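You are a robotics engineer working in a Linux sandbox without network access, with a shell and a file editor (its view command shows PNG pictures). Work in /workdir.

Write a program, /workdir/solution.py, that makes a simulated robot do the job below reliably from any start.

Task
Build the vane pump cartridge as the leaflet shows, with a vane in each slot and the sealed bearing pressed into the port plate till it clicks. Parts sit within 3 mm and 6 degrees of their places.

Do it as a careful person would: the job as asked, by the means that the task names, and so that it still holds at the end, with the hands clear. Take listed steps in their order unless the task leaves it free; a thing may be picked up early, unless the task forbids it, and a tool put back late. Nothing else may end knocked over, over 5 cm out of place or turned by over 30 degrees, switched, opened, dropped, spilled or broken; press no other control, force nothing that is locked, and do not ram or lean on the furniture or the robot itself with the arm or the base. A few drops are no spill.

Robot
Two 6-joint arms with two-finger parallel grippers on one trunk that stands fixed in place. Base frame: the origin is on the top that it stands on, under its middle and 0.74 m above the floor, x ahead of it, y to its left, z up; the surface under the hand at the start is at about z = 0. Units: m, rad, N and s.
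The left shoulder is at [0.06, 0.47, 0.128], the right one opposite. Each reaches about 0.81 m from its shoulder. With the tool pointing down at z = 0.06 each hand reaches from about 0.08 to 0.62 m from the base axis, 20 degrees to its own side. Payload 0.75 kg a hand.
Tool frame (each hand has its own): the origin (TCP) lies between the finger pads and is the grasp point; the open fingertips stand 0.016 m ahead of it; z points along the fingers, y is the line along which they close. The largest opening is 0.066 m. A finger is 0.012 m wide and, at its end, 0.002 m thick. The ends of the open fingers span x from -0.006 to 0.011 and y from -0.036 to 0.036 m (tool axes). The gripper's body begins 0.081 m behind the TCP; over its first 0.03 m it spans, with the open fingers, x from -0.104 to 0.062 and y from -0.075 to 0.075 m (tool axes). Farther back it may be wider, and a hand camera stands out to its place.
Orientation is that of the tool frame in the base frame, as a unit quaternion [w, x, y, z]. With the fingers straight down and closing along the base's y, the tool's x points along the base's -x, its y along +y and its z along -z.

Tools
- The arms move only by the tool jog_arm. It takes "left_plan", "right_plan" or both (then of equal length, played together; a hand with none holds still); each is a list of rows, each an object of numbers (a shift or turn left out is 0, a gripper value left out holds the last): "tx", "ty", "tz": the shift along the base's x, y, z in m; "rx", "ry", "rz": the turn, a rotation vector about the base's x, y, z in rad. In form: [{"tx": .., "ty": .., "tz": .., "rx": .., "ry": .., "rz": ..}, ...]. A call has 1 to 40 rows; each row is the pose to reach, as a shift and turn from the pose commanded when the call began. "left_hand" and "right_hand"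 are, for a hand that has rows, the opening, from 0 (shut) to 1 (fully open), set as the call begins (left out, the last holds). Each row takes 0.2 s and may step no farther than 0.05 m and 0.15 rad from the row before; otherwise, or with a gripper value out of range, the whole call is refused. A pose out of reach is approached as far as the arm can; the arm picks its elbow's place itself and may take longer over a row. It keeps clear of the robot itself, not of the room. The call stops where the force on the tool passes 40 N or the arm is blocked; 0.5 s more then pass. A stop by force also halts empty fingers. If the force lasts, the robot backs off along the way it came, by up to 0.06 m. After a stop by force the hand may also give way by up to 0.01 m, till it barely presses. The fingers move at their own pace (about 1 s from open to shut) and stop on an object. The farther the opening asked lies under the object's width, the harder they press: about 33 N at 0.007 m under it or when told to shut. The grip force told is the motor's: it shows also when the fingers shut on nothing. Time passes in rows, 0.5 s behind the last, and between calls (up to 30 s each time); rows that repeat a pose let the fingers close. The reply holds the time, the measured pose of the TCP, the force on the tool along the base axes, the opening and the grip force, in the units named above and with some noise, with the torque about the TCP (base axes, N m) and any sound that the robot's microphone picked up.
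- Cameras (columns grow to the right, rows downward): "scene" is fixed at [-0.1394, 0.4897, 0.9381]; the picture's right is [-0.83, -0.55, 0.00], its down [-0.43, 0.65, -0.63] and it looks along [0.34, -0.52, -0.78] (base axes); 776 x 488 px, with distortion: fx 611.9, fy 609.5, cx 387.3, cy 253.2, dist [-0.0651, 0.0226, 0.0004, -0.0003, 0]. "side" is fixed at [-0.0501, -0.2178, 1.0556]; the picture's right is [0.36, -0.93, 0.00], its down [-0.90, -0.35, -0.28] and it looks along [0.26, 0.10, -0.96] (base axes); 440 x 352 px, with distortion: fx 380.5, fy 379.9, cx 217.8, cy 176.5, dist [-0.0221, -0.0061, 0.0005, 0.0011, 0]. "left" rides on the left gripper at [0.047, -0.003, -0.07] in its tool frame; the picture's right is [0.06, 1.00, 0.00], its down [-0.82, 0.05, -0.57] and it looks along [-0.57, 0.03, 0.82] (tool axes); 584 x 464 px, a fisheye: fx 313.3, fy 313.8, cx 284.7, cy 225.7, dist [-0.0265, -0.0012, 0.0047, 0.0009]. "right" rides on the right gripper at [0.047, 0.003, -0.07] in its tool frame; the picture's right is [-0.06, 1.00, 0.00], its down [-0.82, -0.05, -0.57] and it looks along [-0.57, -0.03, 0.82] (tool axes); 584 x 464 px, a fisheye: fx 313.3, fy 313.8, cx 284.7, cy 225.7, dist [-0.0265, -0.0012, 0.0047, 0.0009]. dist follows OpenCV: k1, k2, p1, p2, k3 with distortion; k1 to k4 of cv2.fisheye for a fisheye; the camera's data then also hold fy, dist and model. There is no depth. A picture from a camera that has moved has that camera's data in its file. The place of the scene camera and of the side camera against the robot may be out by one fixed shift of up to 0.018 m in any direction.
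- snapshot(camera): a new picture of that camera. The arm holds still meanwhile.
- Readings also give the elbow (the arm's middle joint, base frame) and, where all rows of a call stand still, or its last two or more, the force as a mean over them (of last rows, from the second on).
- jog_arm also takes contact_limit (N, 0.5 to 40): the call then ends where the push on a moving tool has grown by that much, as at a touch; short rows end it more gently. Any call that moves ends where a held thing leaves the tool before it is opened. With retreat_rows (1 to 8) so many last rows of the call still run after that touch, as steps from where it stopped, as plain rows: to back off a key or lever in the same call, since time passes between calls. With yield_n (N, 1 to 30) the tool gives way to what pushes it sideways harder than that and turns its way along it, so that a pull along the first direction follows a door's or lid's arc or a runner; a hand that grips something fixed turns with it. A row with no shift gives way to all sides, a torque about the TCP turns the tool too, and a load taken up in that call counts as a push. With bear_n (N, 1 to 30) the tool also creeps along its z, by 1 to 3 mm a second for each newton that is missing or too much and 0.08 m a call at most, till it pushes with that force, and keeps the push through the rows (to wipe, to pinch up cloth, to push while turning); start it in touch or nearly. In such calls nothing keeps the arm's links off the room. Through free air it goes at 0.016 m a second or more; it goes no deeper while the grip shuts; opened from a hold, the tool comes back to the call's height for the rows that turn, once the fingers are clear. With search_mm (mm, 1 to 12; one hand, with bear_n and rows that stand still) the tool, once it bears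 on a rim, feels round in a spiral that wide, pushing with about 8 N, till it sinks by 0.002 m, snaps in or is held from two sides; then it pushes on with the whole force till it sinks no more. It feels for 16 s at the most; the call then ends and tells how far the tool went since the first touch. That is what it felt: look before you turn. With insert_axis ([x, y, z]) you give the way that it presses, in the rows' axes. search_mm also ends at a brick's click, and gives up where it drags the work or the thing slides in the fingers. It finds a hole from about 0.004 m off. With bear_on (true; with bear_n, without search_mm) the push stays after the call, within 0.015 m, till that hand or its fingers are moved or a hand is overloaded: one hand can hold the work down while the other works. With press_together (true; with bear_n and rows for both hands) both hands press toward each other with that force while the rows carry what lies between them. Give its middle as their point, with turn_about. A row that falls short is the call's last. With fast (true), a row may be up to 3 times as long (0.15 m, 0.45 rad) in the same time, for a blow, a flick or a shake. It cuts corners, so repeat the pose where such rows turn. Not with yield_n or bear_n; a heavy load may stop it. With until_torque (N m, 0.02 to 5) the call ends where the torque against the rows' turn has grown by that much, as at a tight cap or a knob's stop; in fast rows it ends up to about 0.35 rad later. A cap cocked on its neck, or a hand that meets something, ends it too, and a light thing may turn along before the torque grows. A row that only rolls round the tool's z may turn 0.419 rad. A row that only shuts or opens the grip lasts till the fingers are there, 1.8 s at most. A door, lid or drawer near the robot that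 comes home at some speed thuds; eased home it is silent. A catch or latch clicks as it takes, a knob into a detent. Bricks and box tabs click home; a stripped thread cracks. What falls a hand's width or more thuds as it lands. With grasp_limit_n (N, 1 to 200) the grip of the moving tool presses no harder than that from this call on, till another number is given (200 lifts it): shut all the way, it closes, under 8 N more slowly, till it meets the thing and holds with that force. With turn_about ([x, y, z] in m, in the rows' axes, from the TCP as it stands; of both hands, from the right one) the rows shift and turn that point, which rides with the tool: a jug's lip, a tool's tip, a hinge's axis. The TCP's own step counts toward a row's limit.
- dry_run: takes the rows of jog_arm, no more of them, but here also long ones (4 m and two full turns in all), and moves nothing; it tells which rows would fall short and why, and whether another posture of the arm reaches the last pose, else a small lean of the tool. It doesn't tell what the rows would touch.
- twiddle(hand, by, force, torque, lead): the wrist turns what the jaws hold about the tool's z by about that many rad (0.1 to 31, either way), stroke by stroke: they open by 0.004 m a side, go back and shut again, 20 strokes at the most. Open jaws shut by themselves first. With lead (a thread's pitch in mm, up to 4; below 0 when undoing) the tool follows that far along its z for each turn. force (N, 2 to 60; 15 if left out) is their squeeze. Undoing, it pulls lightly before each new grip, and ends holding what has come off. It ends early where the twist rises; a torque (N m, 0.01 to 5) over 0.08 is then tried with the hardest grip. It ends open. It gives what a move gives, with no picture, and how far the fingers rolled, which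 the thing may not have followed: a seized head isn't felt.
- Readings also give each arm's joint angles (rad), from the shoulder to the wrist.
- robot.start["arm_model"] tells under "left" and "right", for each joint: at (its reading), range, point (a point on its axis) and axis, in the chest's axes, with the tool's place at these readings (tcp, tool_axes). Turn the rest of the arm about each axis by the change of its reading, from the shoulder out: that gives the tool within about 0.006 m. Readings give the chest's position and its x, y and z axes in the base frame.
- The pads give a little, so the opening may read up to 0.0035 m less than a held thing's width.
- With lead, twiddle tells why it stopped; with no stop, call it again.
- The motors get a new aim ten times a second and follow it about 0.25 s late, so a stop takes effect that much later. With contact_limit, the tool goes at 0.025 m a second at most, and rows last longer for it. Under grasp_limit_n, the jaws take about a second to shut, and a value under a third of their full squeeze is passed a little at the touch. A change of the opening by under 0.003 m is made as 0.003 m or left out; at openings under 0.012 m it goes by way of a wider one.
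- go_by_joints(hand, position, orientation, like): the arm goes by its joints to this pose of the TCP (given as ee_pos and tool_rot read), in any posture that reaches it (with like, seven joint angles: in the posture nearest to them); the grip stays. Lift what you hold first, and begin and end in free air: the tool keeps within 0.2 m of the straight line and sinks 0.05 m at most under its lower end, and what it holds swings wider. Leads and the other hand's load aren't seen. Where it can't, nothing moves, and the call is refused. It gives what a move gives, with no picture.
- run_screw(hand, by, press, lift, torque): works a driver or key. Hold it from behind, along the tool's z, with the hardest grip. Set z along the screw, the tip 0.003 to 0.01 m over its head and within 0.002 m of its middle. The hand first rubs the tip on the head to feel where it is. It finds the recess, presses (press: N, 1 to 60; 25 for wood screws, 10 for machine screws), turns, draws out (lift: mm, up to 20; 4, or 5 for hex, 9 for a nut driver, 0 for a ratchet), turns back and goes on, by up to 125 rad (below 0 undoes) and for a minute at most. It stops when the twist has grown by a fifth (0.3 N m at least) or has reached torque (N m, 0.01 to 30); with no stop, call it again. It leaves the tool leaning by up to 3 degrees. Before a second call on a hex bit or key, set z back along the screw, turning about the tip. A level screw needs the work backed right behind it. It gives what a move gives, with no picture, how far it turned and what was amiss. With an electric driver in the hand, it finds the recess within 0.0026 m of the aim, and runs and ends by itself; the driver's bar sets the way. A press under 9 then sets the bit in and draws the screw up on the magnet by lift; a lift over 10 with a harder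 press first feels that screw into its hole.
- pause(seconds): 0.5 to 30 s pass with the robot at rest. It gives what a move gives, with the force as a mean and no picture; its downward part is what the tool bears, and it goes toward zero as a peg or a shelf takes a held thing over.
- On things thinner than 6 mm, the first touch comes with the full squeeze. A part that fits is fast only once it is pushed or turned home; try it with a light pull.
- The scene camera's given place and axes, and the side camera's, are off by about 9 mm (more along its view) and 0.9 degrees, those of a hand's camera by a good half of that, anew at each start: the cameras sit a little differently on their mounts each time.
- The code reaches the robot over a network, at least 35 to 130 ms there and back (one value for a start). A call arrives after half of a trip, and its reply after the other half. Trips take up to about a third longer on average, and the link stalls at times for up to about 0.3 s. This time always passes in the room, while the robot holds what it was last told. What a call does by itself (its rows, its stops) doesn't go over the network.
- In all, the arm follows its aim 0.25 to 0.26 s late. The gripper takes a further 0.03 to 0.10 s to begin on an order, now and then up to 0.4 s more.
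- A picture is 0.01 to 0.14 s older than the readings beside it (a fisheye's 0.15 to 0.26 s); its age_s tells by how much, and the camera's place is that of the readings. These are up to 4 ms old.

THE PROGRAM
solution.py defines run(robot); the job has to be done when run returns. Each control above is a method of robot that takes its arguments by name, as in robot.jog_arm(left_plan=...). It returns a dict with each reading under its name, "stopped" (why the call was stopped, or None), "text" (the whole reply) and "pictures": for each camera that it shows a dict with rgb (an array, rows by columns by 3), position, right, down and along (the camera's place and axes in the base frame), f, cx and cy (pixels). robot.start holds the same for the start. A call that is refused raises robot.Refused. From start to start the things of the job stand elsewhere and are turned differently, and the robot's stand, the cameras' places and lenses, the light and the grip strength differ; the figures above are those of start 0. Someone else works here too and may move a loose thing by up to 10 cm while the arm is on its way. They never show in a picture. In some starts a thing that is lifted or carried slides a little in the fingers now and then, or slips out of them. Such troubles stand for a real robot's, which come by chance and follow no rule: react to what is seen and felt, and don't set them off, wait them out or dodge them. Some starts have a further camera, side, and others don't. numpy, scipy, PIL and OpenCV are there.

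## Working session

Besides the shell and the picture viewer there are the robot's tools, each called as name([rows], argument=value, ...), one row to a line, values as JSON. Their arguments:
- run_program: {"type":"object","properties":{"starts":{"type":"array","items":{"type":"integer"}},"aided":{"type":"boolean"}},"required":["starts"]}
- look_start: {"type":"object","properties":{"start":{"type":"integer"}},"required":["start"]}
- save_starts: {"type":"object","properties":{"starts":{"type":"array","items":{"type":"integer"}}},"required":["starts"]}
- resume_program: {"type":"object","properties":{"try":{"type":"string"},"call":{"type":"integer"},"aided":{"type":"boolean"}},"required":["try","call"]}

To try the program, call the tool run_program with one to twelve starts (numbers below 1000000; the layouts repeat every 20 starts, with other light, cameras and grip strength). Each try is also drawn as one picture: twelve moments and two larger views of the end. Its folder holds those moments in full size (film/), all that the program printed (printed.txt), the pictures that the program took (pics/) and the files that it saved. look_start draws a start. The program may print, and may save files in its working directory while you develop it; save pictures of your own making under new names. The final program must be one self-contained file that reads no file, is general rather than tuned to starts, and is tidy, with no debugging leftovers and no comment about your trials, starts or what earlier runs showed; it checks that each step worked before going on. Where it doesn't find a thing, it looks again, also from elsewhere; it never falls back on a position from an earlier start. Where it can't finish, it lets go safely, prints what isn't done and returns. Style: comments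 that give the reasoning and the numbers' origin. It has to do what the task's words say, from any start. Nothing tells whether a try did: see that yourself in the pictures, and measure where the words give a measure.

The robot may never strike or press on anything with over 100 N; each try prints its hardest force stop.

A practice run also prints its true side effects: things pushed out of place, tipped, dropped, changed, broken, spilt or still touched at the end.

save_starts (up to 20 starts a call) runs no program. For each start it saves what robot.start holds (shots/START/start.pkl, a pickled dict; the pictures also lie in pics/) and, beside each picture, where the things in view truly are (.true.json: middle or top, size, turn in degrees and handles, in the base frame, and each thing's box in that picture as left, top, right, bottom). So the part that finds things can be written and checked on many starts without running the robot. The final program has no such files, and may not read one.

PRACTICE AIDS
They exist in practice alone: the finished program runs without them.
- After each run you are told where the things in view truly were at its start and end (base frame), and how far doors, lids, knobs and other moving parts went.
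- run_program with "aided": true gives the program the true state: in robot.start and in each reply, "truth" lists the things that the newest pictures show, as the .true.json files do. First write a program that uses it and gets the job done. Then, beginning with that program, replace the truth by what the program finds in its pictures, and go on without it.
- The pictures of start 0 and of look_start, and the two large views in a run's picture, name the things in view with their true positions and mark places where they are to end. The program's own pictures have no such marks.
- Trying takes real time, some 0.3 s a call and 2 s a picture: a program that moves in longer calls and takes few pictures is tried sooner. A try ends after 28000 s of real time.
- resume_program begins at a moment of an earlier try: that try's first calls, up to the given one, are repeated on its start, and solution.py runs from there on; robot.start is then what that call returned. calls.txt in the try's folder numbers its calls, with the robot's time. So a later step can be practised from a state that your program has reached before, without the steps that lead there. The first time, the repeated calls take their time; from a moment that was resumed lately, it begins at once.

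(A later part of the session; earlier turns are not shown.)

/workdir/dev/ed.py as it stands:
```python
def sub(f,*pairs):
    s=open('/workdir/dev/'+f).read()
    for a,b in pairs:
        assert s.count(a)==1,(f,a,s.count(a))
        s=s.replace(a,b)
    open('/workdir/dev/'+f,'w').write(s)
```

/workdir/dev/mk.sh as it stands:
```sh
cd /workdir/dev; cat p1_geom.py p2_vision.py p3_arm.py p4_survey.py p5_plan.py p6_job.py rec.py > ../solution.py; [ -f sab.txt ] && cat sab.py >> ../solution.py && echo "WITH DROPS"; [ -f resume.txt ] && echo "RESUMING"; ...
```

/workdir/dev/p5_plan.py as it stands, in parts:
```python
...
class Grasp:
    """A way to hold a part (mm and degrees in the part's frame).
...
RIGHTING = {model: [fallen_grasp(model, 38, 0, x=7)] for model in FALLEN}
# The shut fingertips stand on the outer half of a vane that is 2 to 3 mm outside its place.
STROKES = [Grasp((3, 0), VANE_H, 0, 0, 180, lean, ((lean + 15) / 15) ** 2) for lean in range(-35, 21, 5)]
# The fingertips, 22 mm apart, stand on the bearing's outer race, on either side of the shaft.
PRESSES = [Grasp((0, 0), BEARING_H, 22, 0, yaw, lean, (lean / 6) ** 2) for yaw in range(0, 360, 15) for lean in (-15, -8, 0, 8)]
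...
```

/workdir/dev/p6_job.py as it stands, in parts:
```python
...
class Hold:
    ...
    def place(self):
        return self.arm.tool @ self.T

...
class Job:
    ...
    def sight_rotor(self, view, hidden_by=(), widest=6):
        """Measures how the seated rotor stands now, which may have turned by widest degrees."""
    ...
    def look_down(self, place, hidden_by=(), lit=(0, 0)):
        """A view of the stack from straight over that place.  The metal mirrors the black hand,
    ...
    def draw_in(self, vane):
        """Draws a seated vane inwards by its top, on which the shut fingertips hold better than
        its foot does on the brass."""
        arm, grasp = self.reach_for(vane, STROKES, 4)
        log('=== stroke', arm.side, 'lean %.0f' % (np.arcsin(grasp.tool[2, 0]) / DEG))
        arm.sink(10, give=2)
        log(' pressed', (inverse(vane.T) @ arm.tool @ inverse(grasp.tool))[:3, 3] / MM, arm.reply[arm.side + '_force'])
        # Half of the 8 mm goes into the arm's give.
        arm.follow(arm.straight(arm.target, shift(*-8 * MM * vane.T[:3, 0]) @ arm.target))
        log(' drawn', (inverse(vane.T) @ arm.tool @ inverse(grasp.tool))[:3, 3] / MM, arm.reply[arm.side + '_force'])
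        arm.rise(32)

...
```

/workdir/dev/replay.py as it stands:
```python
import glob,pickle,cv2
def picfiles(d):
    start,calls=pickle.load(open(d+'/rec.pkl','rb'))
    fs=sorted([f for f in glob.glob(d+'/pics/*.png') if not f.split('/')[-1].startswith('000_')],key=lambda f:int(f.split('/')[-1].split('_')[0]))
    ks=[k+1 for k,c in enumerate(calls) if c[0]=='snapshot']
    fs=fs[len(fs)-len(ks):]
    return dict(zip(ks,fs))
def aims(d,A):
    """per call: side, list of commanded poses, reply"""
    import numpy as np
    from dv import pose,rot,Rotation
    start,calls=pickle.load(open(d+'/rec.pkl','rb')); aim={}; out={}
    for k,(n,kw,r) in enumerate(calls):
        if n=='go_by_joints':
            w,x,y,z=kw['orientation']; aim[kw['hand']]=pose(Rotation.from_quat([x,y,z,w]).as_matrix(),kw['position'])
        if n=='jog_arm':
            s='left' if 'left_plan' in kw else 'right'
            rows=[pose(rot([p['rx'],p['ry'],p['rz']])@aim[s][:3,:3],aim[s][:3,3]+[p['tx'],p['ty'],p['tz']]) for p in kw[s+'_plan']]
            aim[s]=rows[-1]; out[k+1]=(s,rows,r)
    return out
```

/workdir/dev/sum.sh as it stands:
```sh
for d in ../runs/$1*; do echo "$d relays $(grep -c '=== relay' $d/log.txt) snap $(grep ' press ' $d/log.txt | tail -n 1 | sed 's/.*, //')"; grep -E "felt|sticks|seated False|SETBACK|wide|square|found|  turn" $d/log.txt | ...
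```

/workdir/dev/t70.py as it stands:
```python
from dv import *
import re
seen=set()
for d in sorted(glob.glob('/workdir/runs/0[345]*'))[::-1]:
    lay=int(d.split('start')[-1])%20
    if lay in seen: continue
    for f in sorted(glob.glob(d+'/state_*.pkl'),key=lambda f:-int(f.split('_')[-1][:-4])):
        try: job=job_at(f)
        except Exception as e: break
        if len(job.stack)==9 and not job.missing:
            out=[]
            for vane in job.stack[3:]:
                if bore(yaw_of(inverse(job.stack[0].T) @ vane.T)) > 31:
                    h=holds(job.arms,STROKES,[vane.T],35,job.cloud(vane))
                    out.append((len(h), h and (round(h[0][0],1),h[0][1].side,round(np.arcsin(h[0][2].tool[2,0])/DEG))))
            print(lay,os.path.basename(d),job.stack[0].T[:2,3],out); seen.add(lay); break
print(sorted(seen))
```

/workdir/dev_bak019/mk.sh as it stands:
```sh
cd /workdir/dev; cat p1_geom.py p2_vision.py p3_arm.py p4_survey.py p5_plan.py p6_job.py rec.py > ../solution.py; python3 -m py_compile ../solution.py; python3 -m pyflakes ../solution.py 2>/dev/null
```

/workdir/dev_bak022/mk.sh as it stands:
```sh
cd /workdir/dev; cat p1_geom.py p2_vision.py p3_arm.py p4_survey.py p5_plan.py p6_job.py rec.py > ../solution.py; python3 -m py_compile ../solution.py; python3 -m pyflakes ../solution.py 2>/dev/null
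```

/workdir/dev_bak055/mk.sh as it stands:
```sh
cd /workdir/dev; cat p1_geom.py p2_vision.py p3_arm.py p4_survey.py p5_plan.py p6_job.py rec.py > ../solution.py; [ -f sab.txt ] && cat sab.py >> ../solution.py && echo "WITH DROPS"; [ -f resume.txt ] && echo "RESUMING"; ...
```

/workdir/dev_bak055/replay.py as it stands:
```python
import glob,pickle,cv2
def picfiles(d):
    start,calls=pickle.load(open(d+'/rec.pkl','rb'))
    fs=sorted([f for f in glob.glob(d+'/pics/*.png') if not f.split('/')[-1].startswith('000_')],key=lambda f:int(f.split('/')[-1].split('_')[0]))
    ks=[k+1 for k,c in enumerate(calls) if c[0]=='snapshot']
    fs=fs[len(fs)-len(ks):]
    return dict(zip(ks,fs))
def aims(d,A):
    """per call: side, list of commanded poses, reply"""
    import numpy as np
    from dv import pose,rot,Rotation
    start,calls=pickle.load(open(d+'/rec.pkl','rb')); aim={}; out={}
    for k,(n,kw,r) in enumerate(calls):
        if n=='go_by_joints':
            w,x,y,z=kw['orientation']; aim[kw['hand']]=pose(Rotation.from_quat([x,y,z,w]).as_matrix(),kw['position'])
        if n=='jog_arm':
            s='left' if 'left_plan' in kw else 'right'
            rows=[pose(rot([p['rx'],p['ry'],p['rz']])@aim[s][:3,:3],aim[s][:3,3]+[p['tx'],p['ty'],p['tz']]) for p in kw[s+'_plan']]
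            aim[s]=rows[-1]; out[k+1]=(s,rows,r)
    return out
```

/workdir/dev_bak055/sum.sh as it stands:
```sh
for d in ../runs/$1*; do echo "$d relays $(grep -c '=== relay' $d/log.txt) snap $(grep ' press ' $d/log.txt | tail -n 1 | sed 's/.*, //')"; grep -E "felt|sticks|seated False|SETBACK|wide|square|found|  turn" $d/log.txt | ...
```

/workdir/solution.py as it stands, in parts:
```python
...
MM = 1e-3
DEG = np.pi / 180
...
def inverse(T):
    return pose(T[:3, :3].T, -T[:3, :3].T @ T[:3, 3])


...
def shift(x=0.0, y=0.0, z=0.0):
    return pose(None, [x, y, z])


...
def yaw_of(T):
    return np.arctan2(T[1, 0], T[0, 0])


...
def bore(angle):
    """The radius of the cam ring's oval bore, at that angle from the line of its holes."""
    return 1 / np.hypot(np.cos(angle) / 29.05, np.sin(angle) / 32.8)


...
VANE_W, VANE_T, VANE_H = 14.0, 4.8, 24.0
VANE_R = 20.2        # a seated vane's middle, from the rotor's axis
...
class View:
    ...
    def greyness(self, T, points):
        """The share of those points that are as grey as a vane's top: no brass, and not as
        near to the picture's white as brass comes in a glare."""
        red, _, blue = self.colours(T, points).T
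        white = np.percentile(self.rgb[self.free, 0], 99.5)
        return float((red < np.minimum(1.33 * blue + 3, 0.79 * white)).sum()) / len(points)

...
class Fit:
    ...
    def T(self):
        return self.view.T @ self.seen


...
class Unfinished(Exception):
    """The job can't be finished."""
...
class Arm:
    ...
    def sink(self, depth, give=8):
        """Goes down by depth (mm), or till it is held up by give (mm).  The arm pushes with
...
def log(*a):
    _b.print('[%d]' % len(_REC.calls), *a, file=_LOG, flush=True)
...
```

run_program(starts=[1018,1019,1022,1028,1033,1035])

```text
start 1018: the program ran to its end; ended at 816 s after 380 calls; force stops 0; side effects: none; picture: runs/062_start1018/film.png
truly, at the start (base frame, m): cam ring middle [0.44, 0.198, 0.012], turned 39.0 degrees; slotted rotor middle [0.136, 0.137, 0.036], turned 123.0 degrees; carbon vane middle [0.159, -0.005, 0.016], turned 25.0 degrees; carbon vane middle [0.173, -0.034, 0.016], turned 25.0 degrees; carbon vane middle [0.186, -0.063, 0.016], turned 25.0 degrees; carbon vane middle [0.2, -0.092, 0.016], turned 25.0 degrees; carbon vane middle [0.213, -0.121, 0.016], turned 25.0 degrees; carbon vane middle [0.226, -0.15, 0.016], turned 25.0 degrees; port plate middle [0.423, -0.022, 0.01], turned -23.0 degrees; sealed bearing middle [0.146, 0.065, 0.005], turned -82.0 degrees; vane rack middle [0.193, -0.078, 0.006], turned -65.0 degrees; leaflet middle [0.639, 0.13, 0.133], turned -97.0 degrees; rotor block middle [0.32, 0.435, 0.008], turned -90.0 degrees
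truly, at the end (base frame, m): cam ring middle [0.285, 0.15, 0.058], turned -90.0 degrees; slotted rotor middle [0.285, 0.15, 0.068], turned 149.0 degrees; port plate middle [0.285, 0.15, 0.08], turned -90.0 degrees; sealed bearing middle [0.285, 0.15, 0.09], turned -98.0 degrees; rotor block middle [0.32, 0.435, 0.008], turned -90.0 degrees
Done: all parts are seen in their seats, and the bearing has clicked home.

start 1019: the program ran to its end; ended at 802 s after 360 calls; force stops 0; side effects: none; picture: runs/062_start1019/film.png
truly, at the start (base frame, m): cam ring middle [0.416, 0.231, 0.012], turned 81.0 degrees; slotted rotor middle [0.244, 0.258, 0.036], turned 166.0 degrees; carbon vane middle [0.106, 0.048, 0.016], turned 34.0 degrees; carbon vane middle [0.124, 0.022, 0.016], turned 34.0 degrees; carbon vane middle [0.142, -0.005, 0.016], turned 34.0 degrees; carbon vane middle [0.159, -0.032, 0.016], turned 34.0 degrees; carbon vane middle [0.177, -0.058, 0.016], turned 34.0 degrees; carbon vane middle [0.195, -0.085, 0.016], turned 34.0 degrees; port plate middle [0.309, -0.308, 0.01], turned 140.0 degrees; sealed bearing middle [0.433, -0.001, 0.005], turned -55.0 degrees; vane rack middle [0.15, -0.018, 0.006], turned -56.0 degrees; leaflet middle [0.605, 0.079, 0.133], turned -94.0 degrees; rotor block middle [0.32, 0.385, 0.008], turned -90.0 degrees
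truly, at the end (base frame, m): cam ring middle [0.285, 0.1, 0.058], turned -90.0 degrees; slotted rotor middle [0.285, 0.1, 0.068], turned 31.0 degrees; port plate middle [0.285, 0.1, 0.08], turned 90.0 degrees; sealed bearing middle [0.285, 0.1, 0.09], turned 139.0 degrees; rotor block middle [0.32, 0.385, 0.008], turned -90.0 degrees
Done: all parts are seen in their seats, and the bearing has clicked home.

start 1022: the program ran to its end; ended at 1248 s after 521 calls; force stops 0; side effects: none; picture: runs/062_start1022/film.png
truly, at the start (base frame, m): cam ring middle [0.446, 0.18, 0.012], turned 104.0 degrees; slotted rotor middle [0.348, 0.325, 0.033], turned 54.0 degrees; carbon vane middle [0.242, -0.094, 0.016], turned 8.0 degrees; carbon vane middle [0.246, -0.126, 0.016], turned 8.0 degrees; carbon vane middle [0.25, -0.158, 0.016], turned 8.0 degrees; carbon vane middle [0.255, -0.189, 0.016], turned 8.0 degrees; carbon vane middle [0.259, -0.221, 0.016], turned 8.0 degrees; carbon vane middle [0.263, -0.253, 0.016], turned 8.0 degrees; port plate middle [0.262, 0.212, 0.01], turned 97.0 degrees; sealed bearing middle [0.141, 0.066, 0.005], turned -15.0 degrees; vane rack middle [0.253, -0.173, 0.006], turned -82.0 degrees; rotor block middle [0.271, 0.324, 0.008], turned -93.0 degrees; leaflet middle [0.627, 0.139, 0.133], turned -92.0 degrees
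truly, at the end (base frame, m): cam ring middle [0.285, 0.05, 0.058], turned 90.0 degrees; slotted rotor middle [0.285, 0.05, 0.068], turned 89.0 degrees; carbon vane middle [0.302, 0.059, 0.058], turned 29.0 degrees; carbon vane middle [0.302, 0.04, 0.058], turned 149.0 degrees; carbon vane middle [0.266, 0.061, 0.058], turned 149.0 degrees; carbon vane middle [0.285, 0.073, 0.058], turned -91.0 degrees; carbon vane middle [0.266, 0.039, 0.058], turned 29.0 degrees; carbon vane middle [0.285, 0.03, 0.058], turned 89.0 degrees; port plate middle [0.285, 0.05, 0.08], turned 90.0 degrees; sealed bearing middle [0.285, 0.05, 0.09], turned -78.0 degrees; rotor block middle [0.271, 0.324, 0.008], turned -93.0 degrees; vane rack middle [0.253, -0.177, 0.006], turned -82.0 degrees
After three strokes, a vane still looks to be over 1.5 mm outside its place.
Done: all parts are seen in their seats, and the bearing has clicked home.

start 1028: the program ran to its end; ended at 1046 s after 463 calls; force stops 0; side effects: none; picture: runs/062_start1028/film.png
truly, at the start (base frame, m): cam ring middle [0.321, 0.216, 0.012], turned -126.0 degrees; slotted rotor middle [0.384, 0.08, 0.033], turned 44.0 degrees; carbon vane middle [0.282, -0.135, 0.016], turned 0.0 degrees; carbon vane middle [0.282, -0.167, 0.016], turned 0.0 degrees; carbon vane middle [0.282, -0.199, 0.016], turned 0.0 degrees; carbon vane middle [0.282, -0.231, 0.016], turned 0.0 degrees; carbon vane middle [0.281, -0.263, 0.016], turned 0.0 degrees; carbon vane middle [0.281, -0.295, 0.016], turned 0.0 degrees; port plate middle [0.397, -0.102, 0.01], turned 116.0 degrees; sealed bearing middle [0.152, -0.19, 0.005], turned -103.0 degrees; vane rack middle [0.282, -0.215, 0.006], turned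 -90.0 degrees; leaflet middle [0.595, 0.017, 0.133], turned -93.0 degrees; rotor block middle [0.32, 0.335, 0.008], turned -90.0 degrees; dowel pins carton middle [0.73, -0.47, 0.025], turned -85.0 degrees
truly, at the end (base frame, m): cam ring middle [0.285, 0.05, 0.058], turned 90.0 degrees; slotted rotor middle [0.285, 0.05, 0.068], turned -92.0 degrees; carbon vane middle [0.302, 0.04, 0.058], turned 149.0 degrees; carbon vane middle [0.286, 0.07, 0.058], turned -92.0 degrees; carbon vane middle [0.268, 0.061, 0.058], turned -31.0 degrees; carbon vane middle [0.268, 0.041, 0.058], turned 28.0 degrees; carbon vane middle [0.285, 0.03, 0.058], turned 89.0 degrees; port plate middle [0.285, 0.05, 0.08], turned 90.0 degrees; sealed bearing middle [0.285, 0.05, 0.09], turned -148.0 degrees; rotor block middle [0.32, 0.335, 0.008], turned -90.0 degrees; vane rack middle [0.279, -0.223, 0.006], turned -90.0 degrees
Done: all parts are seen in their seats, and the bearing has clicked home.

start 1033: the program ran to its end; ended at 883 s after 405 calls; force stops 0; side effects: none; picture: runs/062_start1033/film.png
truly, at the start (base frame, m): cam ring middle [0.05, 0.214, 0.012], turned 153.0 degrees; slotted rotor middle [0.285, 0.34, 0.033], turned 176.0 degrees; carbon vane middle [0.073, -0.085, 0.016], turned 22.0 degrees; carbon vane middle [0.085, -0.114, 0.016], turned 22.0 degrees; carbon vane middle [0.097, -0.144, 0.016], turned 22.0 degrees; carbon vane middle [0.109, -0.174, 0.016], turned 22.0 degrees; carbon vane middle [0.121, -0.203, 0.016], turned 22.0 degrees; carbon vane middle [0.132, -0.233, 0.016], turned 22.0 degrees; port plate middle [0.377, 0.037, 0.01], turned -81.0 degrees; sealed bearing middle [0.35, -0.086, 0.005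], turned 86.0 degrees; rotor block middle [0.305, 0.255, 0.008], turned -100.0 degrees; leaflet middle [0.622, 0.119, 0.133], turned -89.0 degrees; vane rack middle [0.103, -0.159, 0.006], turned -68.0 degrees
truly, at the end (base frame, m): cam ring middle [0.235, 0.05, 0.058], turned -90.0 degrees; slotted rotor middle [0.235, 0.05, 0.068], turned 149.0 degrees; carbon vane middle [0.218, 0.06, 0.058], turned 149.0 degrees; port plate middle [0.235, 0.05, 0.08], turned -90.0 degrees; sealed bearing middle [0.235, 0.05, 0.09], turned -126.0 degrees; rotor block middle [0.305, 0.255, 0.008], turned -100.0 degrees
Done: all parts are seen in their seats, and the bearing has clicked home.

start 1035: the program ran to its end; ended at 994 s after 444 calls; force stops 0; side effects: none; picture: runs/062_start1035/film.png
truly, at the start (base frame, m): cam ring middle [0.388, 0.197, 0.012], turned 82.0 degrees; slotted rotor middle [0.193, 0.257, 0.036], turned 121.0 degrees; carbon vane middle [0.184, -0.084, 0.016], turned 16.0 degrees; carbon vane middle [0.193, -0.115, 0.016], turned 16.0 degrees; carbon vane middle [0.201, -0.146, 0.016], turned 16.0 degrees; carbon vane middle [0.21, -0.176, 0.016], turned 16.0 degrees; carbon vane middle [0.219, -0.207, 0.016], turned 16.0 degrees; carbon vane middle [0.228, -0.238, 0.016], turned 16.0 degrees; port plate middle [0.379, -0.002, 0.01], turned -159.0 degrees; sealed bearing middle [0.325, -0.089, 0.005], turned 108.0 degrees; vane rack middle [0.206, -0.161, 0.006], turned -74.0 degrees; leaflet middle [0.601, 0.098, 0.133], turned -83.0 degrees; rotor block middle [0.27, 0.385, 0.008], turned -90.0 degrees; dowel pins carton middle [0.68, -0.42, 0.025], turned -85.0 degrees
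truly, at the end (base frame, m): cam ring middle [0.235, 0.1, 0.058], turned -90.0 degrees; slotted rotor middle [0.235, 0.1, 0.068], turned -33.0 degrees; carbon vane middle [0.252, 0.109, 0.058], turned 27.0 degrees; carbon vane middle [0.236, 0.12, 0.058], turned -93.0 degrees; carbon vane middle [0.252, 0.09, 0.058], turned -32.0 degrees; carbon vane middle [0.219, 0.111, 0.058], turned 147.0 degrees; carbon vane middle [0.218, 0.091, 0.058], turned -153.0 degrees; carbon vane middle [0.234, 0.08, 0.058], turned -92.0 degrees; port plate middle [0.235, 0.1, 0.08], turned -90.0 degrees; sealed bearing middle [0.235, 0.1, 0.09], turned -61.0 degrees; rotor block middle [0.27, 0.385, 0.008], turned -90.0 degrees; vane rack middle [0.201, -0.163, 0.006], turned -75.0 degrees
Setback: the cam ring is not where it was
Done: all parts are seen in their seats, and the bearing has clicked home.
```

```bash
cd /workdir/dev; sh sum.sh 062
```

```text
../runs/062_start1018 relays 1 snap 32.2]
[301]    sticks r 19.9
[304]    sticks r 20.4
../runs/062_start1019 relays 0 snap 34.4]
[280]    sticks r 19.9
[283]    sticks r 19.5
[295]   turn -2
../runs/062_start1022 relays 3 snap 28.5]
[84] === found rotor [26.8  26.98 38.  ] merit 1.23 [334.06 322.68   3.31  14.14  29.86  48.17]
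[106]  felt [-0.97 -0.1  18.14 -1.36 -0.85  0.44]
[108]  felt [-0.92  0.15  2.71 -1.05 -0.07  0.51]
[127]   wide 0.56 0.66
[139]  felt [ 4.23 -0.14 -1.95  0.23 -1.23  0.16]
[381] === square -4.8
[391]  turned 11.4 [ 0.65 -0.19  0.75 -0.07 -0.13  0.54] [6.4, -9.5, 2.1]
[399]    sticks r 19.5
[402]    sticks r 23.2
[417]    sticks r 23.2
[431]    sticks r 24.3
[444]    sticks r 23.7
../runs/062_start1028 relays 4 snap 28.3]
[379]    sticks r 19.5
[382]    sticks r 19.7
[407]  felt [-1.08 -0.06  2.84  0.18 -0.26  0.17]
../runs/062_start1033 relays 1 snap 27.0]
[304]    sticks r 19.6
[307]    sticks r 21.8
[324]    sticks r 19.8
../runs/062_start1035 relays 3 snap 26.4]
[48] === SETBACK the cam ring is not where it was
[56] === found cam ring [41.98 42.   24.  ] merit 1.53 [369.95 125.74  -3.31   0.61   0.   173.05]
[102]   wide 0.49 0.63
[364]    sticks r 20.5
[367]    sticks r 19.9
```

```bash
cd /workdir/dev; awk -F'[][]' '$2>=396 && $2<=445' ../runs/062_start1022/log.txt | cut -c1-130 | grep -v "sight fix"; python3 see.py 062_start1022 402,417,431,444 3 55 4 raw
```

```text
[396]   rotor ['0.81', '0.77', '0.81', '0.41', '0.39', '0.39', '0.38', '0.30', '0.31'] n 188 [-0.51 -0.4  -0.03 -0.25  0.95  0.16]
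[396]    slot 18 grey 1.00
[396]    faces [0.09 0.05 0.04 0.   0.01 0.01 0.01 0.03 0.01]
[396]  seated True [0. 0. 0. 0. 0. 0.]
[399]   rotor ['0.85', '0.77', '0.84', '0.66', '0.61', '0.60', '0.57', '0.54', '0.55'] n 244 [ 0.11  0.12 -0.13  0.23 -0.16  0.22]
[399]    sticks r 19.5
[402]   rotor ['0.88', '0.84', '0.85', '0.62', '0.58', '0.63', '0.58', '0.56', '0.54'] n 246 [ 0.04 -0.   -0.05  0.48 -0.27 -0.02]
[402]    sticks r 23.2
[406]  reach off [-13.08  -0.99 -27.62  -0.76  -1.11   0.31]
[407]   land 0 [ 0.26 -0.63  0.47]
[408]  reach off [-4.39 -0.13 -7.77  0.02 -0.11 -0.01]
[409]   land 1 [-0.36  0.04 -0.55]
[410]  reach off [ 0.17 -0.22  0.56 -0.02  0.29  0.34]
[410] === stroke left lean -25
[411]   sink 5.0 lag 1.8 [ 0.47 -0.79] [-0.7, -0.6, 6.1]
[412]   sink 3.2 lag 5.3 [ 0.71 -2.79] [1.8, -1.7, 10.9]
[412]  pressed [-3.33 -0.99  0.62] [1.8, -1.7, 10.9]
[413]  drawn [-9.43 -3.81  0.42] [-3.7, 5.7, 3.5]
[417]   rotor ['0.90', '0.89', '0.68', '0.64', '0.63', '0.61', '0.63', '0.59', '0.58'] n 245 [-0.   -0.44 -0.02 -0.69  0.51 -0.71]
[417]    sticks r 23.2
[420]  reach off [-13.94  -0.07 -26.72  -0.17  -0.38   0.65]
[421]   land 0 [1.6  0.03 0.08]
[422]  reach off [-3.66  1.04 -7.52 -0.53 -0.13 -0.18]
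[423]   land 1 [ 0.3  -0.5   0.02]
[424]  reach off [-0.73  0.11  0.29  0.08  0.21  0.29]
[424] === stroke left lean -25
[425]   sink 5.0 lag 1.6 [ 0.9  -1.13] [0.4, -0.5, 6.3]
[426]   sink 3.4 lag 5.0 [ 1.08 -2.06] [2.8, -1.1, 9.0]
[426]  pressed [-2.57 -1.08  0.74] [2.8, -1.1, 9.0]
[427]  drawn [-8.48 -2.51  0.9 ] [-3.7, 10.1, 4.9]
[431]   rotor ['0.88', '0.82', '0.71', '0.63', '0.62', '0.62', '0.65', '0.56', '0.58'] n 243 [ 0.03 -0.   -0.03  0.18 -0.1  -0.6 ]
[431]    sticks r 24.3
[434]  reach off [-13.91  -0.28 -26.35  -0.32  -0.78   0.83]
[435]   land 0 [-0.66  0.65  0.36]
[436]  reach off [-3.2  -1.26 -8.23 -0.12 -0.05  0.15]
[437]   land 1 [ 0.61  0.1  -0.56]
[438]  reach off [ 0.27  0.61  0.81 -0.19  0.04 -0.06]
[438] === stroke left lean -25
[439]   sink 5.0 lag 2.5 [ 1.02 -0.91] [0.7, 0.7, 6.5]
[439]  pressed [-1.28 -1.26  0.71] [0.7, 0.7, 6.5]
[440]  drawn [-8.16 -2.84  0.8 ] [-4.7, 8.6, 2.4]
[444]   rotor ['0.88', '0.81', '0.69', '0.61', '0.61', '0.61', '0.61', '0.57', '0.56'] n 244 [ 0.09 -0.1  -0.03 -0.09  0.02  0.05]
[444]    sticks r 23.7
[444] === direct port plate [41.98 42.   19.  ] left lean 0 cost 0.0 [0.29 0.05]
```

View /tmp/a.png

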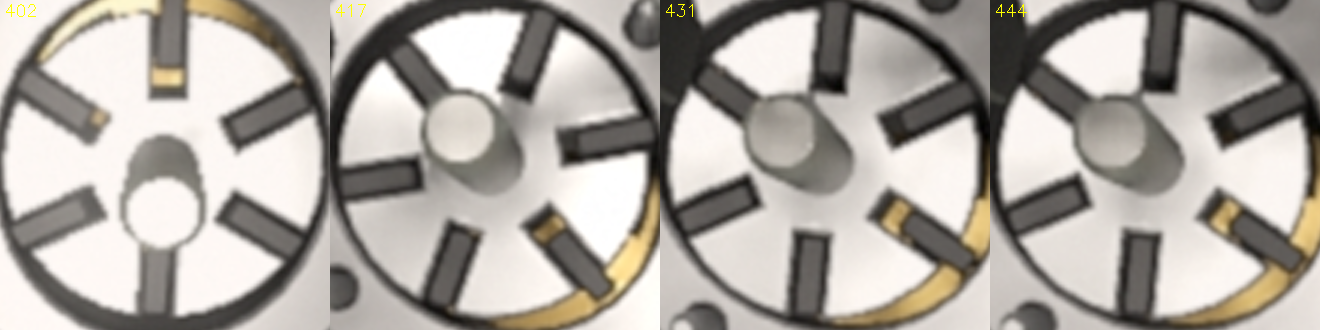

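```bash
cd /workdir/dev; PYTHONPATH=. python3 - <<'E'
from ed import sub
sub('p5_plan.py',("""# The shut fingertips stand on the outer half of a vane that is 2 to 3 mm outside its place.
STROKES = [Grasp((3, 0), VANE_H, 0, 0, 180, lean, ((lean + 15) / 15) ** 2) for lean in range(-35, 21, 5)]
""","""# The shut fingers lean outwards, so that the lower corner of their tips dips into the gap beyond a
# seated vane, 1 mm from the ring's wall.
STROKES = [Grasp((10, 0), VANE_H, 0, 0, 180, lean, ((lean + 30) / 15) ** 2) for lean in range(-35, -14, 5)]
"""))
sub('p6_job.py',('''        """Draws a seated vane inwards by its top, on which the shut fingertips hold better than
        its foot does on the brass."""''','''        """Draws a seated vane inwards with the slanting end of the shut fingers."""'''),
('''        # Half of the 8 mm goes into the arm's give.
''','''        # The rotor's rim is 5 mm away, and as much again goes into the arm's give.
'''),("shift(*-8 * MM * vane.T[:3, 0])","shift(*-11 * MM * vane.T[:3, 0])"),
("""        arm.sink(10, give=2)
""","""        arm.sink(11, give=2)
"""))
E
python3 t70.py | cut -c1-150 | head -20
cat > x6.py <<'E'

# ---- EXPERIMENT: stroke a vane inwards
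def _radius(view, T):
    return next((round(VANE_R + d, 1) for d in np.arange(-2, 6, .1) if view.greyness(T, [(7 + d, y, 23) for y in (-.8, 0, .8)]) < .5), 99)
def check_vanes(self):
    for vane in self.stack[3:]:
        if bore(yaw_of(inverse(self.stack[0].T) @ vane.T)) > 31:
            for k in range(3):
                view = self.look_down(vane.T @ shift(8 * MM))
                self.sight_rotor(view, widest=24)
                r = _radius(view, vane.T); log('=== radius', r, 'turn %.1f' % (self.rotor_turn / DEG))
                if r < 21 or k == 2: break
                self.draw_in(vane)
    raise Unfinished('experiment over')
Job.check_vanes = check_vanes
E
ls ../runs/062_start1022/state_39*; echo /workdir/runs/062_start1022/state_396.pkl > resume.txt; sh mk.sh; cat x6.py >> ../solution.py; grep -H "sticks r 2[2-5]" ../runs/0[45]*/log.txt
```

```text
0 059_start1000 [ 0.24 -0.  ] [(5, (np.float64(4.5), 'right', -35)), (5, (np.float64(3.3), 'left', -30))]
5 058_start1005 [ 0.24 -0.1 ] [(9, (np.float64(3.9), 'left', -35)), (5, (np.float64(2.6), 'right', -25))]
4 057_start1004 [0.28 0.05] [(7, (np.float64(4.1), 'right', -35)), (5, (np.float64(2.6), 'left', -25))]
3 057_start1003 [ 0.24 -0.  ] [(5, (np.float64(3.9), 'right', -30)), (5, (np.float64(4.0), 'left', -35))]
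2 057_start1002 [0.29 0.05] [(6, (np.float64(3.8), 'right', -35)), (5, (np.float64(2.5), 'left', -30))]
1 057_start1001 [0.29 0.05] [(7, (np.float64(2.9), 'right', -35)), (5, (np.float64(3.0), 'left', -30))]
6 054_start206 [0.28 0.05] [(7, (np.float64(2.4), 'right', -30)), (5, (np.float64(3.0), 'left', -30))]
16 053_start256 [0.29 0.15] [(9, (np.float64(2.5), 'left', -30)), (5, (np.float64(2.5), 'left', -35))]
13 052_start273 [0.24 0.05] [(8, (np.float64(4.3), 'right', -35)), (5, (np.float64(2.8), 'left', -25))]
14 052_start234 [0.28 0.05] [(7, (np.float64(4.8), 'right', -35)), (5, (np.float64(2.5), 'left', -30))]
18 052_start218 [0.3  0.15] [(8, (np.float64(2.5), 'right', -35)), (5, (np.float64(2.5), 'left', -30))]
10 052_start210 [0.28 0.05] [(7, (np.float64(2.6), 'right', -35)), (5, (np.float64(3.3), 'left', -30))]
7 051_start247 [0.29 0.05] [(7, (np.float64(2.8), 'right', -35)), (5, (np.float64(3.0), 'left', -30))]
12 051_start212 [0.29 0.15] [(9, (np.float64(2.5), 'right', -35)), (5, (np.float64(2.4), 'left', -30))]
9 050_start269 [0.29 0.15] [(9, (np.float64(2.5), 'right', -35)), (5, (np.float64(3.4), 'left', -35))]
11 050_start251 [ 0.28 -0.05] [(5, (np.float64(3.8), 'right', -35)), (7, (np.float64(2.4), 'left', -30))]
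17 050_start217 [0.29 0.15] [(9, (np.float64(2.4), 'left', -30)), (5, (np.float64(2.6), 'left', -35))]
8 041_start88 [0.29 0.05] [(5, (np.float64(3.0), 'left', -35)), (6, (np.float64(2.5), 'right', -30))]
[0, 1, 2, 3, 4, 5, 6, 7, 8, 9, 10, 11, 12, 13, 14, 16, 17, 18]
../runs/062_start1022/state_393.pkl
../runs/062_start1022/state_396.pkl
RESUMING
../runs/042_start51/log.txt:[481]    sticks r 23.0
../runs/050_start102/log.txt:[426]    sticks r 22.099999999999998
../runs/050_start243/log.txt:[293]    sticks r 22.2
../runs/050_start269/log.txt:[269]    sticks r 22.599999999999998
../runs/051_start223/log.txt:[283]    sticks r 22.4
../runs/051_start247/log.txt:[307]    sticks r 23.0
../runs/052_start210/log.txt:[332]    sticks r 22.9
../runs/054_start202/log.txt:[403]    sticks r 23.5
../runs/054_start202/log.txt:[426]    sticks r 22.4
../runs/054_start202/log.txt:[450]    sticks r 22.2
../runs/057_start1000/log.txt:[285]    sticks r 22.6
../runs/057_start1005/log.txt:[277]    sticks r 22.5
../runs/059_start1000/log.txt:[6]    sticks r 22.4
```

resume_program(try="062_start1022", call=396)

```text
start 1022: the program ran to its end; ended at 1057 s after 23 calls; force stops 0; side effects: none; picture: runs/063_start1022/film.png
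truly, at the start (base frame, m): cam ring middle [0.446, 0.18, 0.012], turned 104.0 degrees; slotted rotor middle [0.348, 0.325, 0.033], turned 54.0 degrees; carbon vane middle [0.242, -0.094, 0.016], turned 8.0 degrees; carbon vane middle [0.246, -0.126, 0.016], turned 8.0 degrees; carbon vane middle [0.25, -0.158, 0.016], turned 8.0 degrees; carbon vane middle [0.255, -0.189, 0.016], turned 8.0 degrees; carbon vane middle [0.259, -0.221, 0.016], turned 8.0 degrees; carbon vane middle [0.263, -0.253, 0.016], turned 8.0 degrees; port plate middle [0.262, 0.212, 0.01], turned 97.0 degrees; sealed bearing middle [0.141, 0.066, 0.005], turned -15.0 degrees; vane rack middle [0.253, -0.173, 0.006], turned -82.0 degrees; rotor block middle [0.271, 0.324, 0.008], turned -93.0 degrees; leaflet middle [0.627, 0.139, 0.133], turned -92.0 degrees
truly, at the end (base frame, m): cam ring middle [0.285, 0.05, 0.058], turned 90.0 degrees; slotted rotor middle [0.285, 0.05, 0.068], turned 88.0 degrees; carbon vane middle [0.302, 0.059, 0.058], turned 28.0 degrees; carbon vane middle [0.302, 0.039, 0.058], turned 148.0 degrees; carbon vane middle [0.266, 0.061, 0.058], turned 148.0 degrees; carbon vane middle [0.286, 0.069, 0.058], turned -92.0 degrees; carbon vane middle [0.266, 0.039, 0.058], turned 28.0 degrees; carbon vane middle [0.285, 0.03, 0.058], turned 88.0 degrees; port plate middle [0.262, 0.212, 0.01], turned 97.0 degrees; sealed bearing middle [0.141, 0.066, 0.005], turned -15.0 degrees; rotor block middle [0.271, 0.324, 0.008], turned -93.0 degrees; vane rack middle [0.253, -0.177, 0.006], turned -82.0 degrees
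Not done, as experiment over.  Not fitted: {'port plate': 1, 'bearing': 1}.  The bearing is not pressed home.
```

```bash
cd /workdir/dev; cut -c1-130 ../runs/063*/log.txt | grep -E "radius|stroke|pressed|drawn|sink|SETB|NOTE"
```

```text
[3] === radius 19.5 turn 0.4
[6] === radius 23.3 turn -0.0
[14] === stroke left lean -30
[15]   sink 5.0 lag 1.3 [ 0.3  -0.86] [0.7, 0.6, 5.1]
[16]   sink 3.7 lag 5.0 [ 0.72 -2.33] [1.1, -0.8, 10.4]
[16]  pressed [-2.92 -0.85 -0.32] [1.1, -0.8, 10.4]
[17]  drawn [-5.3  -2.15 -0.75] [-10.4, 20.9, 11.2]
[21] === radius 19.1 turn -2.0
```

```bash
cd /workdir/dev; PYTHONPATH=. python3 - <<'E'
from ed import sub
sub('p6_job.py',("# The rotor's rim is 5 mm away, and as much again goes into the arm's give.","# The rotor's rim is 4 mm away, and as much again goes into the arm's give."),("shift(*-11 * MM * vane.T[:3, 0])","shift(*-8 * MM * vane.T[:3, 0])"))
E
for r in 054_start202:40 051_start247:30 052_start210:32 050_start269:26 051_start223:27; do ls ../runs/${r%:*}/state_${r#*:}* ../runs/${r%:*}/state_$((${r#*:}-1))?.pkl 2>/dev/null | tr '\n' ' '; echo; done; grep -n "sticks" ../runs/054_start202/log.txt ../runs/051_start247/log.txt ../runs/052_start210/log.txt ../runs/050_start269/log.txt ../runs/051_start223/log.txt| cut -c8-80
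echo /workdir/runs/057_start1005/state_274.pkl > resume.txt; sh mk.sh; cat x6.py >> ../solution.py
```

```text
../runs/054_start202/state_397.pkl ../runs/054_start202/state_400.pkl 
../runs/051_start247/state_301.pkl ../runs/051_start247/state_304.pkl 
../runs/052_start210/state_326.pkl ../runs/052_start210/state_329.pkl 
../runs/050_start269/state_263.pkl ../runs/050_start269/state_266.pkl 
../runs/051_start223/state_274.pkl ../runs/051_start223/state_277.pkl 
/054_start202/log.txt:424:[403]    sticks r 23.5
/054_start202/log.txt:445:[423]    sticks r 19.8
/054_start202/log.txt:448:[426]    sticks r 22.4
/054_start202/log.txt:472:[447]    sticks r 20.3
/054_start202/log.txt:475:[450]    sticks r 22.2
/051_start247/log.txt:357:[307]    sticks r 23.0
/051_start247/log.txt:375:[324]    sticks r 19.7
/051_start247/log.txt:378:[327]    sticks r 19.599999999999998
/052_start210/log.txt:361:[332]    sticks r 22.9
/052_start210/log.txt:385:[353]    sticks r 20.7
/052_start210/log.txt:388:[356]    sticks r 20.9
/050_start269/log.txt:308:[269]    sticks r 22.599999999999998
/050_start269/log.txt:311:[272]    sticks r 20.299999999999997
/051_start223/log.txt:333:[280]    sticks r 20.7
/051_start223/log.txt:336:[283]    sticks r 22.4
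RESUMING
```

resume_program(try="057_start1005", call=274)

```text
start 1005: the program ran to its end; ended at 694 s after 43 calls; force stops 0; side effects: none; picture: runs/064_start1005/film.png
truly, at the start (base frame, m): cam ring middle [0.376, -0.079, 0.012], turned -102.0 degrees; slotted rotor middle [0.382, 0.189, 0.036], turned 91.0 degrees; carbon vane middle [0.155, -0.253, 0.016], turned 35.0 degrees; carbon vane middle [0.174, -0.28, 0.016], turned 35.0 degrees; carbon vane middle [0.192, -0.306, 0.016], turned 35.0 degrees; carbon vane middle [0.21, -0.332, 0.016], turned 35.0 degrees; carbon vane middle [0.228, -0.358, 0.016], turned 35.0 degrees; carbon vane middle [0.246, -0.385, 0.016], turned 35.0 degrees; port plate middle [0.012, -0.143, 0.01], turned -44.0 degrees; sealed bearing middle [0.427, -0.205, 0.005], turned -154.0 degrees; vane rack middle [0.201, -0.319, 0.006], turned -55.0 degrees; rotor block middle [0.27, 0.185, 0.008], turned -90.0 degrees
truly, at the end (base frame, m): cam ring middle [0.235, -0.1, 0.058], turned 90.0 degrees; slotted rotor middle [0.235, -0.1, 0.068], turned 29.0 degrees; carbon vane middle [0.218, -0.09, 0.058], turned 149.0 degrees; carbon vane middle [0.252, -0.09, 0.058], turned -151.0 degrees; carbon vane middle [0.217, -0.11, 0.058], turned 29.0 degrees; carbon vane middle [0.252, -0.11, 0.058], turned 149.0 degrees; carbon vane middle [0.235, -0.119, 0.058], turned 89.0 degrees; carbon vane middle [0.236, -0.08, 0.058], turned -91.0 degrees; port plate middle [0.012, -0.143, 0.01], turned -44.0 degrees; sealed bearing middle [0.427, -0.205, 0.005], turned -154.0 degrees; vane rack middle [0.199, -0.322, 0.006], turned -55.0 degrees; rotor block middle [0.27, 0.185, 0.008], turned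 -90.0 degrees
Not done, as experiment over.  Not fitted: {'port plate': 1, 'bearing': 1}.  The bearing is not pressed home.
```

```bash
cd /workdir/dev; cut -c1-130 ../runs/064*/log.txt | grep -E "radius|stroke|pressed|drawn|SETB|NOTE"
```

```text
[3] === radius 22.4 turn -1.4
[13] === stroke left lean -35
[15]  pressed [-1.87  0.   -0.17] [-0.3, -1.3, 5.7]
[16]  drawn [-3.35 -0.66 -1.  ] [-7.8, 25.8, 7.7]
[20] === radius 19.2 turn -2.0
[23] === radius 21.3 turn -1.8
[34] === stroke right lean -30
[36]  pressed [-1.46  0.24 -1.28] [1.1, 0.3, 8.0]
[37]  drawn [-3.98  1.07 -1.09] [-4.9, -17.0, 10.8]
[41] === radius 19.4 turn -1.2
```

```bash
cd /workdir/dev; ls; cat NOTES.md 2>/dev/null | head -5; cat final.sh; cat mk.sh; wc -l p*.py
```

```text
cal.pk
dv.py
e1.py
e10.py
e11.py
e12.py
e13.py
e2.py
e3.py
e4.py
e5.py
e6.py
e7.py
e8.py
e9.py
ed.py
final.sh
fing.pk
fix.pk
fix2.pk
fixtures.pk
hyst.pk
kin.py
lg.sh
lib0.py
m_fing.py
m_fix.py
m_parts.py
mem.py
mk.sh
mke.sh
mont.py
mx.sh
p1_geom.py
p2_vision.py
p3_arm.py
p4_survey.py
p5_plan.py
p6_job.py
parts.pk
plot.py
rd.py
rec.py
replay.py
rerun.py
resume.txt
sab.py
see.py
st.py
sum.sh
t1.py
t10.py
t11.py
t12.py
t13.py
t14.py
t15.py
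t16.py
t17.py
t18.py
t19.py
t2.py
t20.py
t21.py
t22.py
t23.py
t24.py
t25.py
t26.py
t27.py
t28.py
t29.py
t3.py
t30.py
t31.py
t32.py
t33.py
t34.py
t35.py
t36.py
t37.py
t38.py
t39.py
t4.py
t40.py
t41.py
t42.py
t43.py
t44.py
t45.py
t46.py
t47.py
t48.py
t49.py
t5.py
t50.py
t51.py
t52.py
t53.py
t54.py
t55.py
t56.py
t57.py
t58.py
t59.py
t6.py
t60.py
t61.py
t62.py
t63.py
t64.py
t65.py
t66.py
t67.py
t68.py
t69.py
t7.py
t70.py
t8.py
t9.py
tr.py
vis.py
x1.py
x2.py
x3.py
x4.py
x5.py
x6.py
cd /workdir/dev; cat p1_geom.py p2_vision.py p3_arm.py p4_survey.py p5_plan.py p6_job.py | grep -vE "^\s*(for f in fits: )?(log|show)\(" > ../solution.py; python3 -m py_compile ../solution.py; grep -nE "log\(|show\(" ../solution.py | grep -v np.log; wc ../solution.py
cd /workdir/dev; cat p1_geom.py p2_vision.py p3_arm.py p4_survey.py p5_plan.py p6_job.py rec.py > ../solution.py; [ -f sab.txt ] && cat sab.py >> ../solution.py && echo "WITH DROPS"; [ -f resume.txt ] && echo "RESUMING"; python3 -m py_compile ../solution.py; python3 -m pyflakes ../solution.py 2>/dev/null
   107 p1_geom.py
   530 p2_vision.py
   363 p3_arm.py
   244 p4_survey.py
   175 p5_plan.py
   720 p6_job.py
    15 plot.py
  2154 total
```

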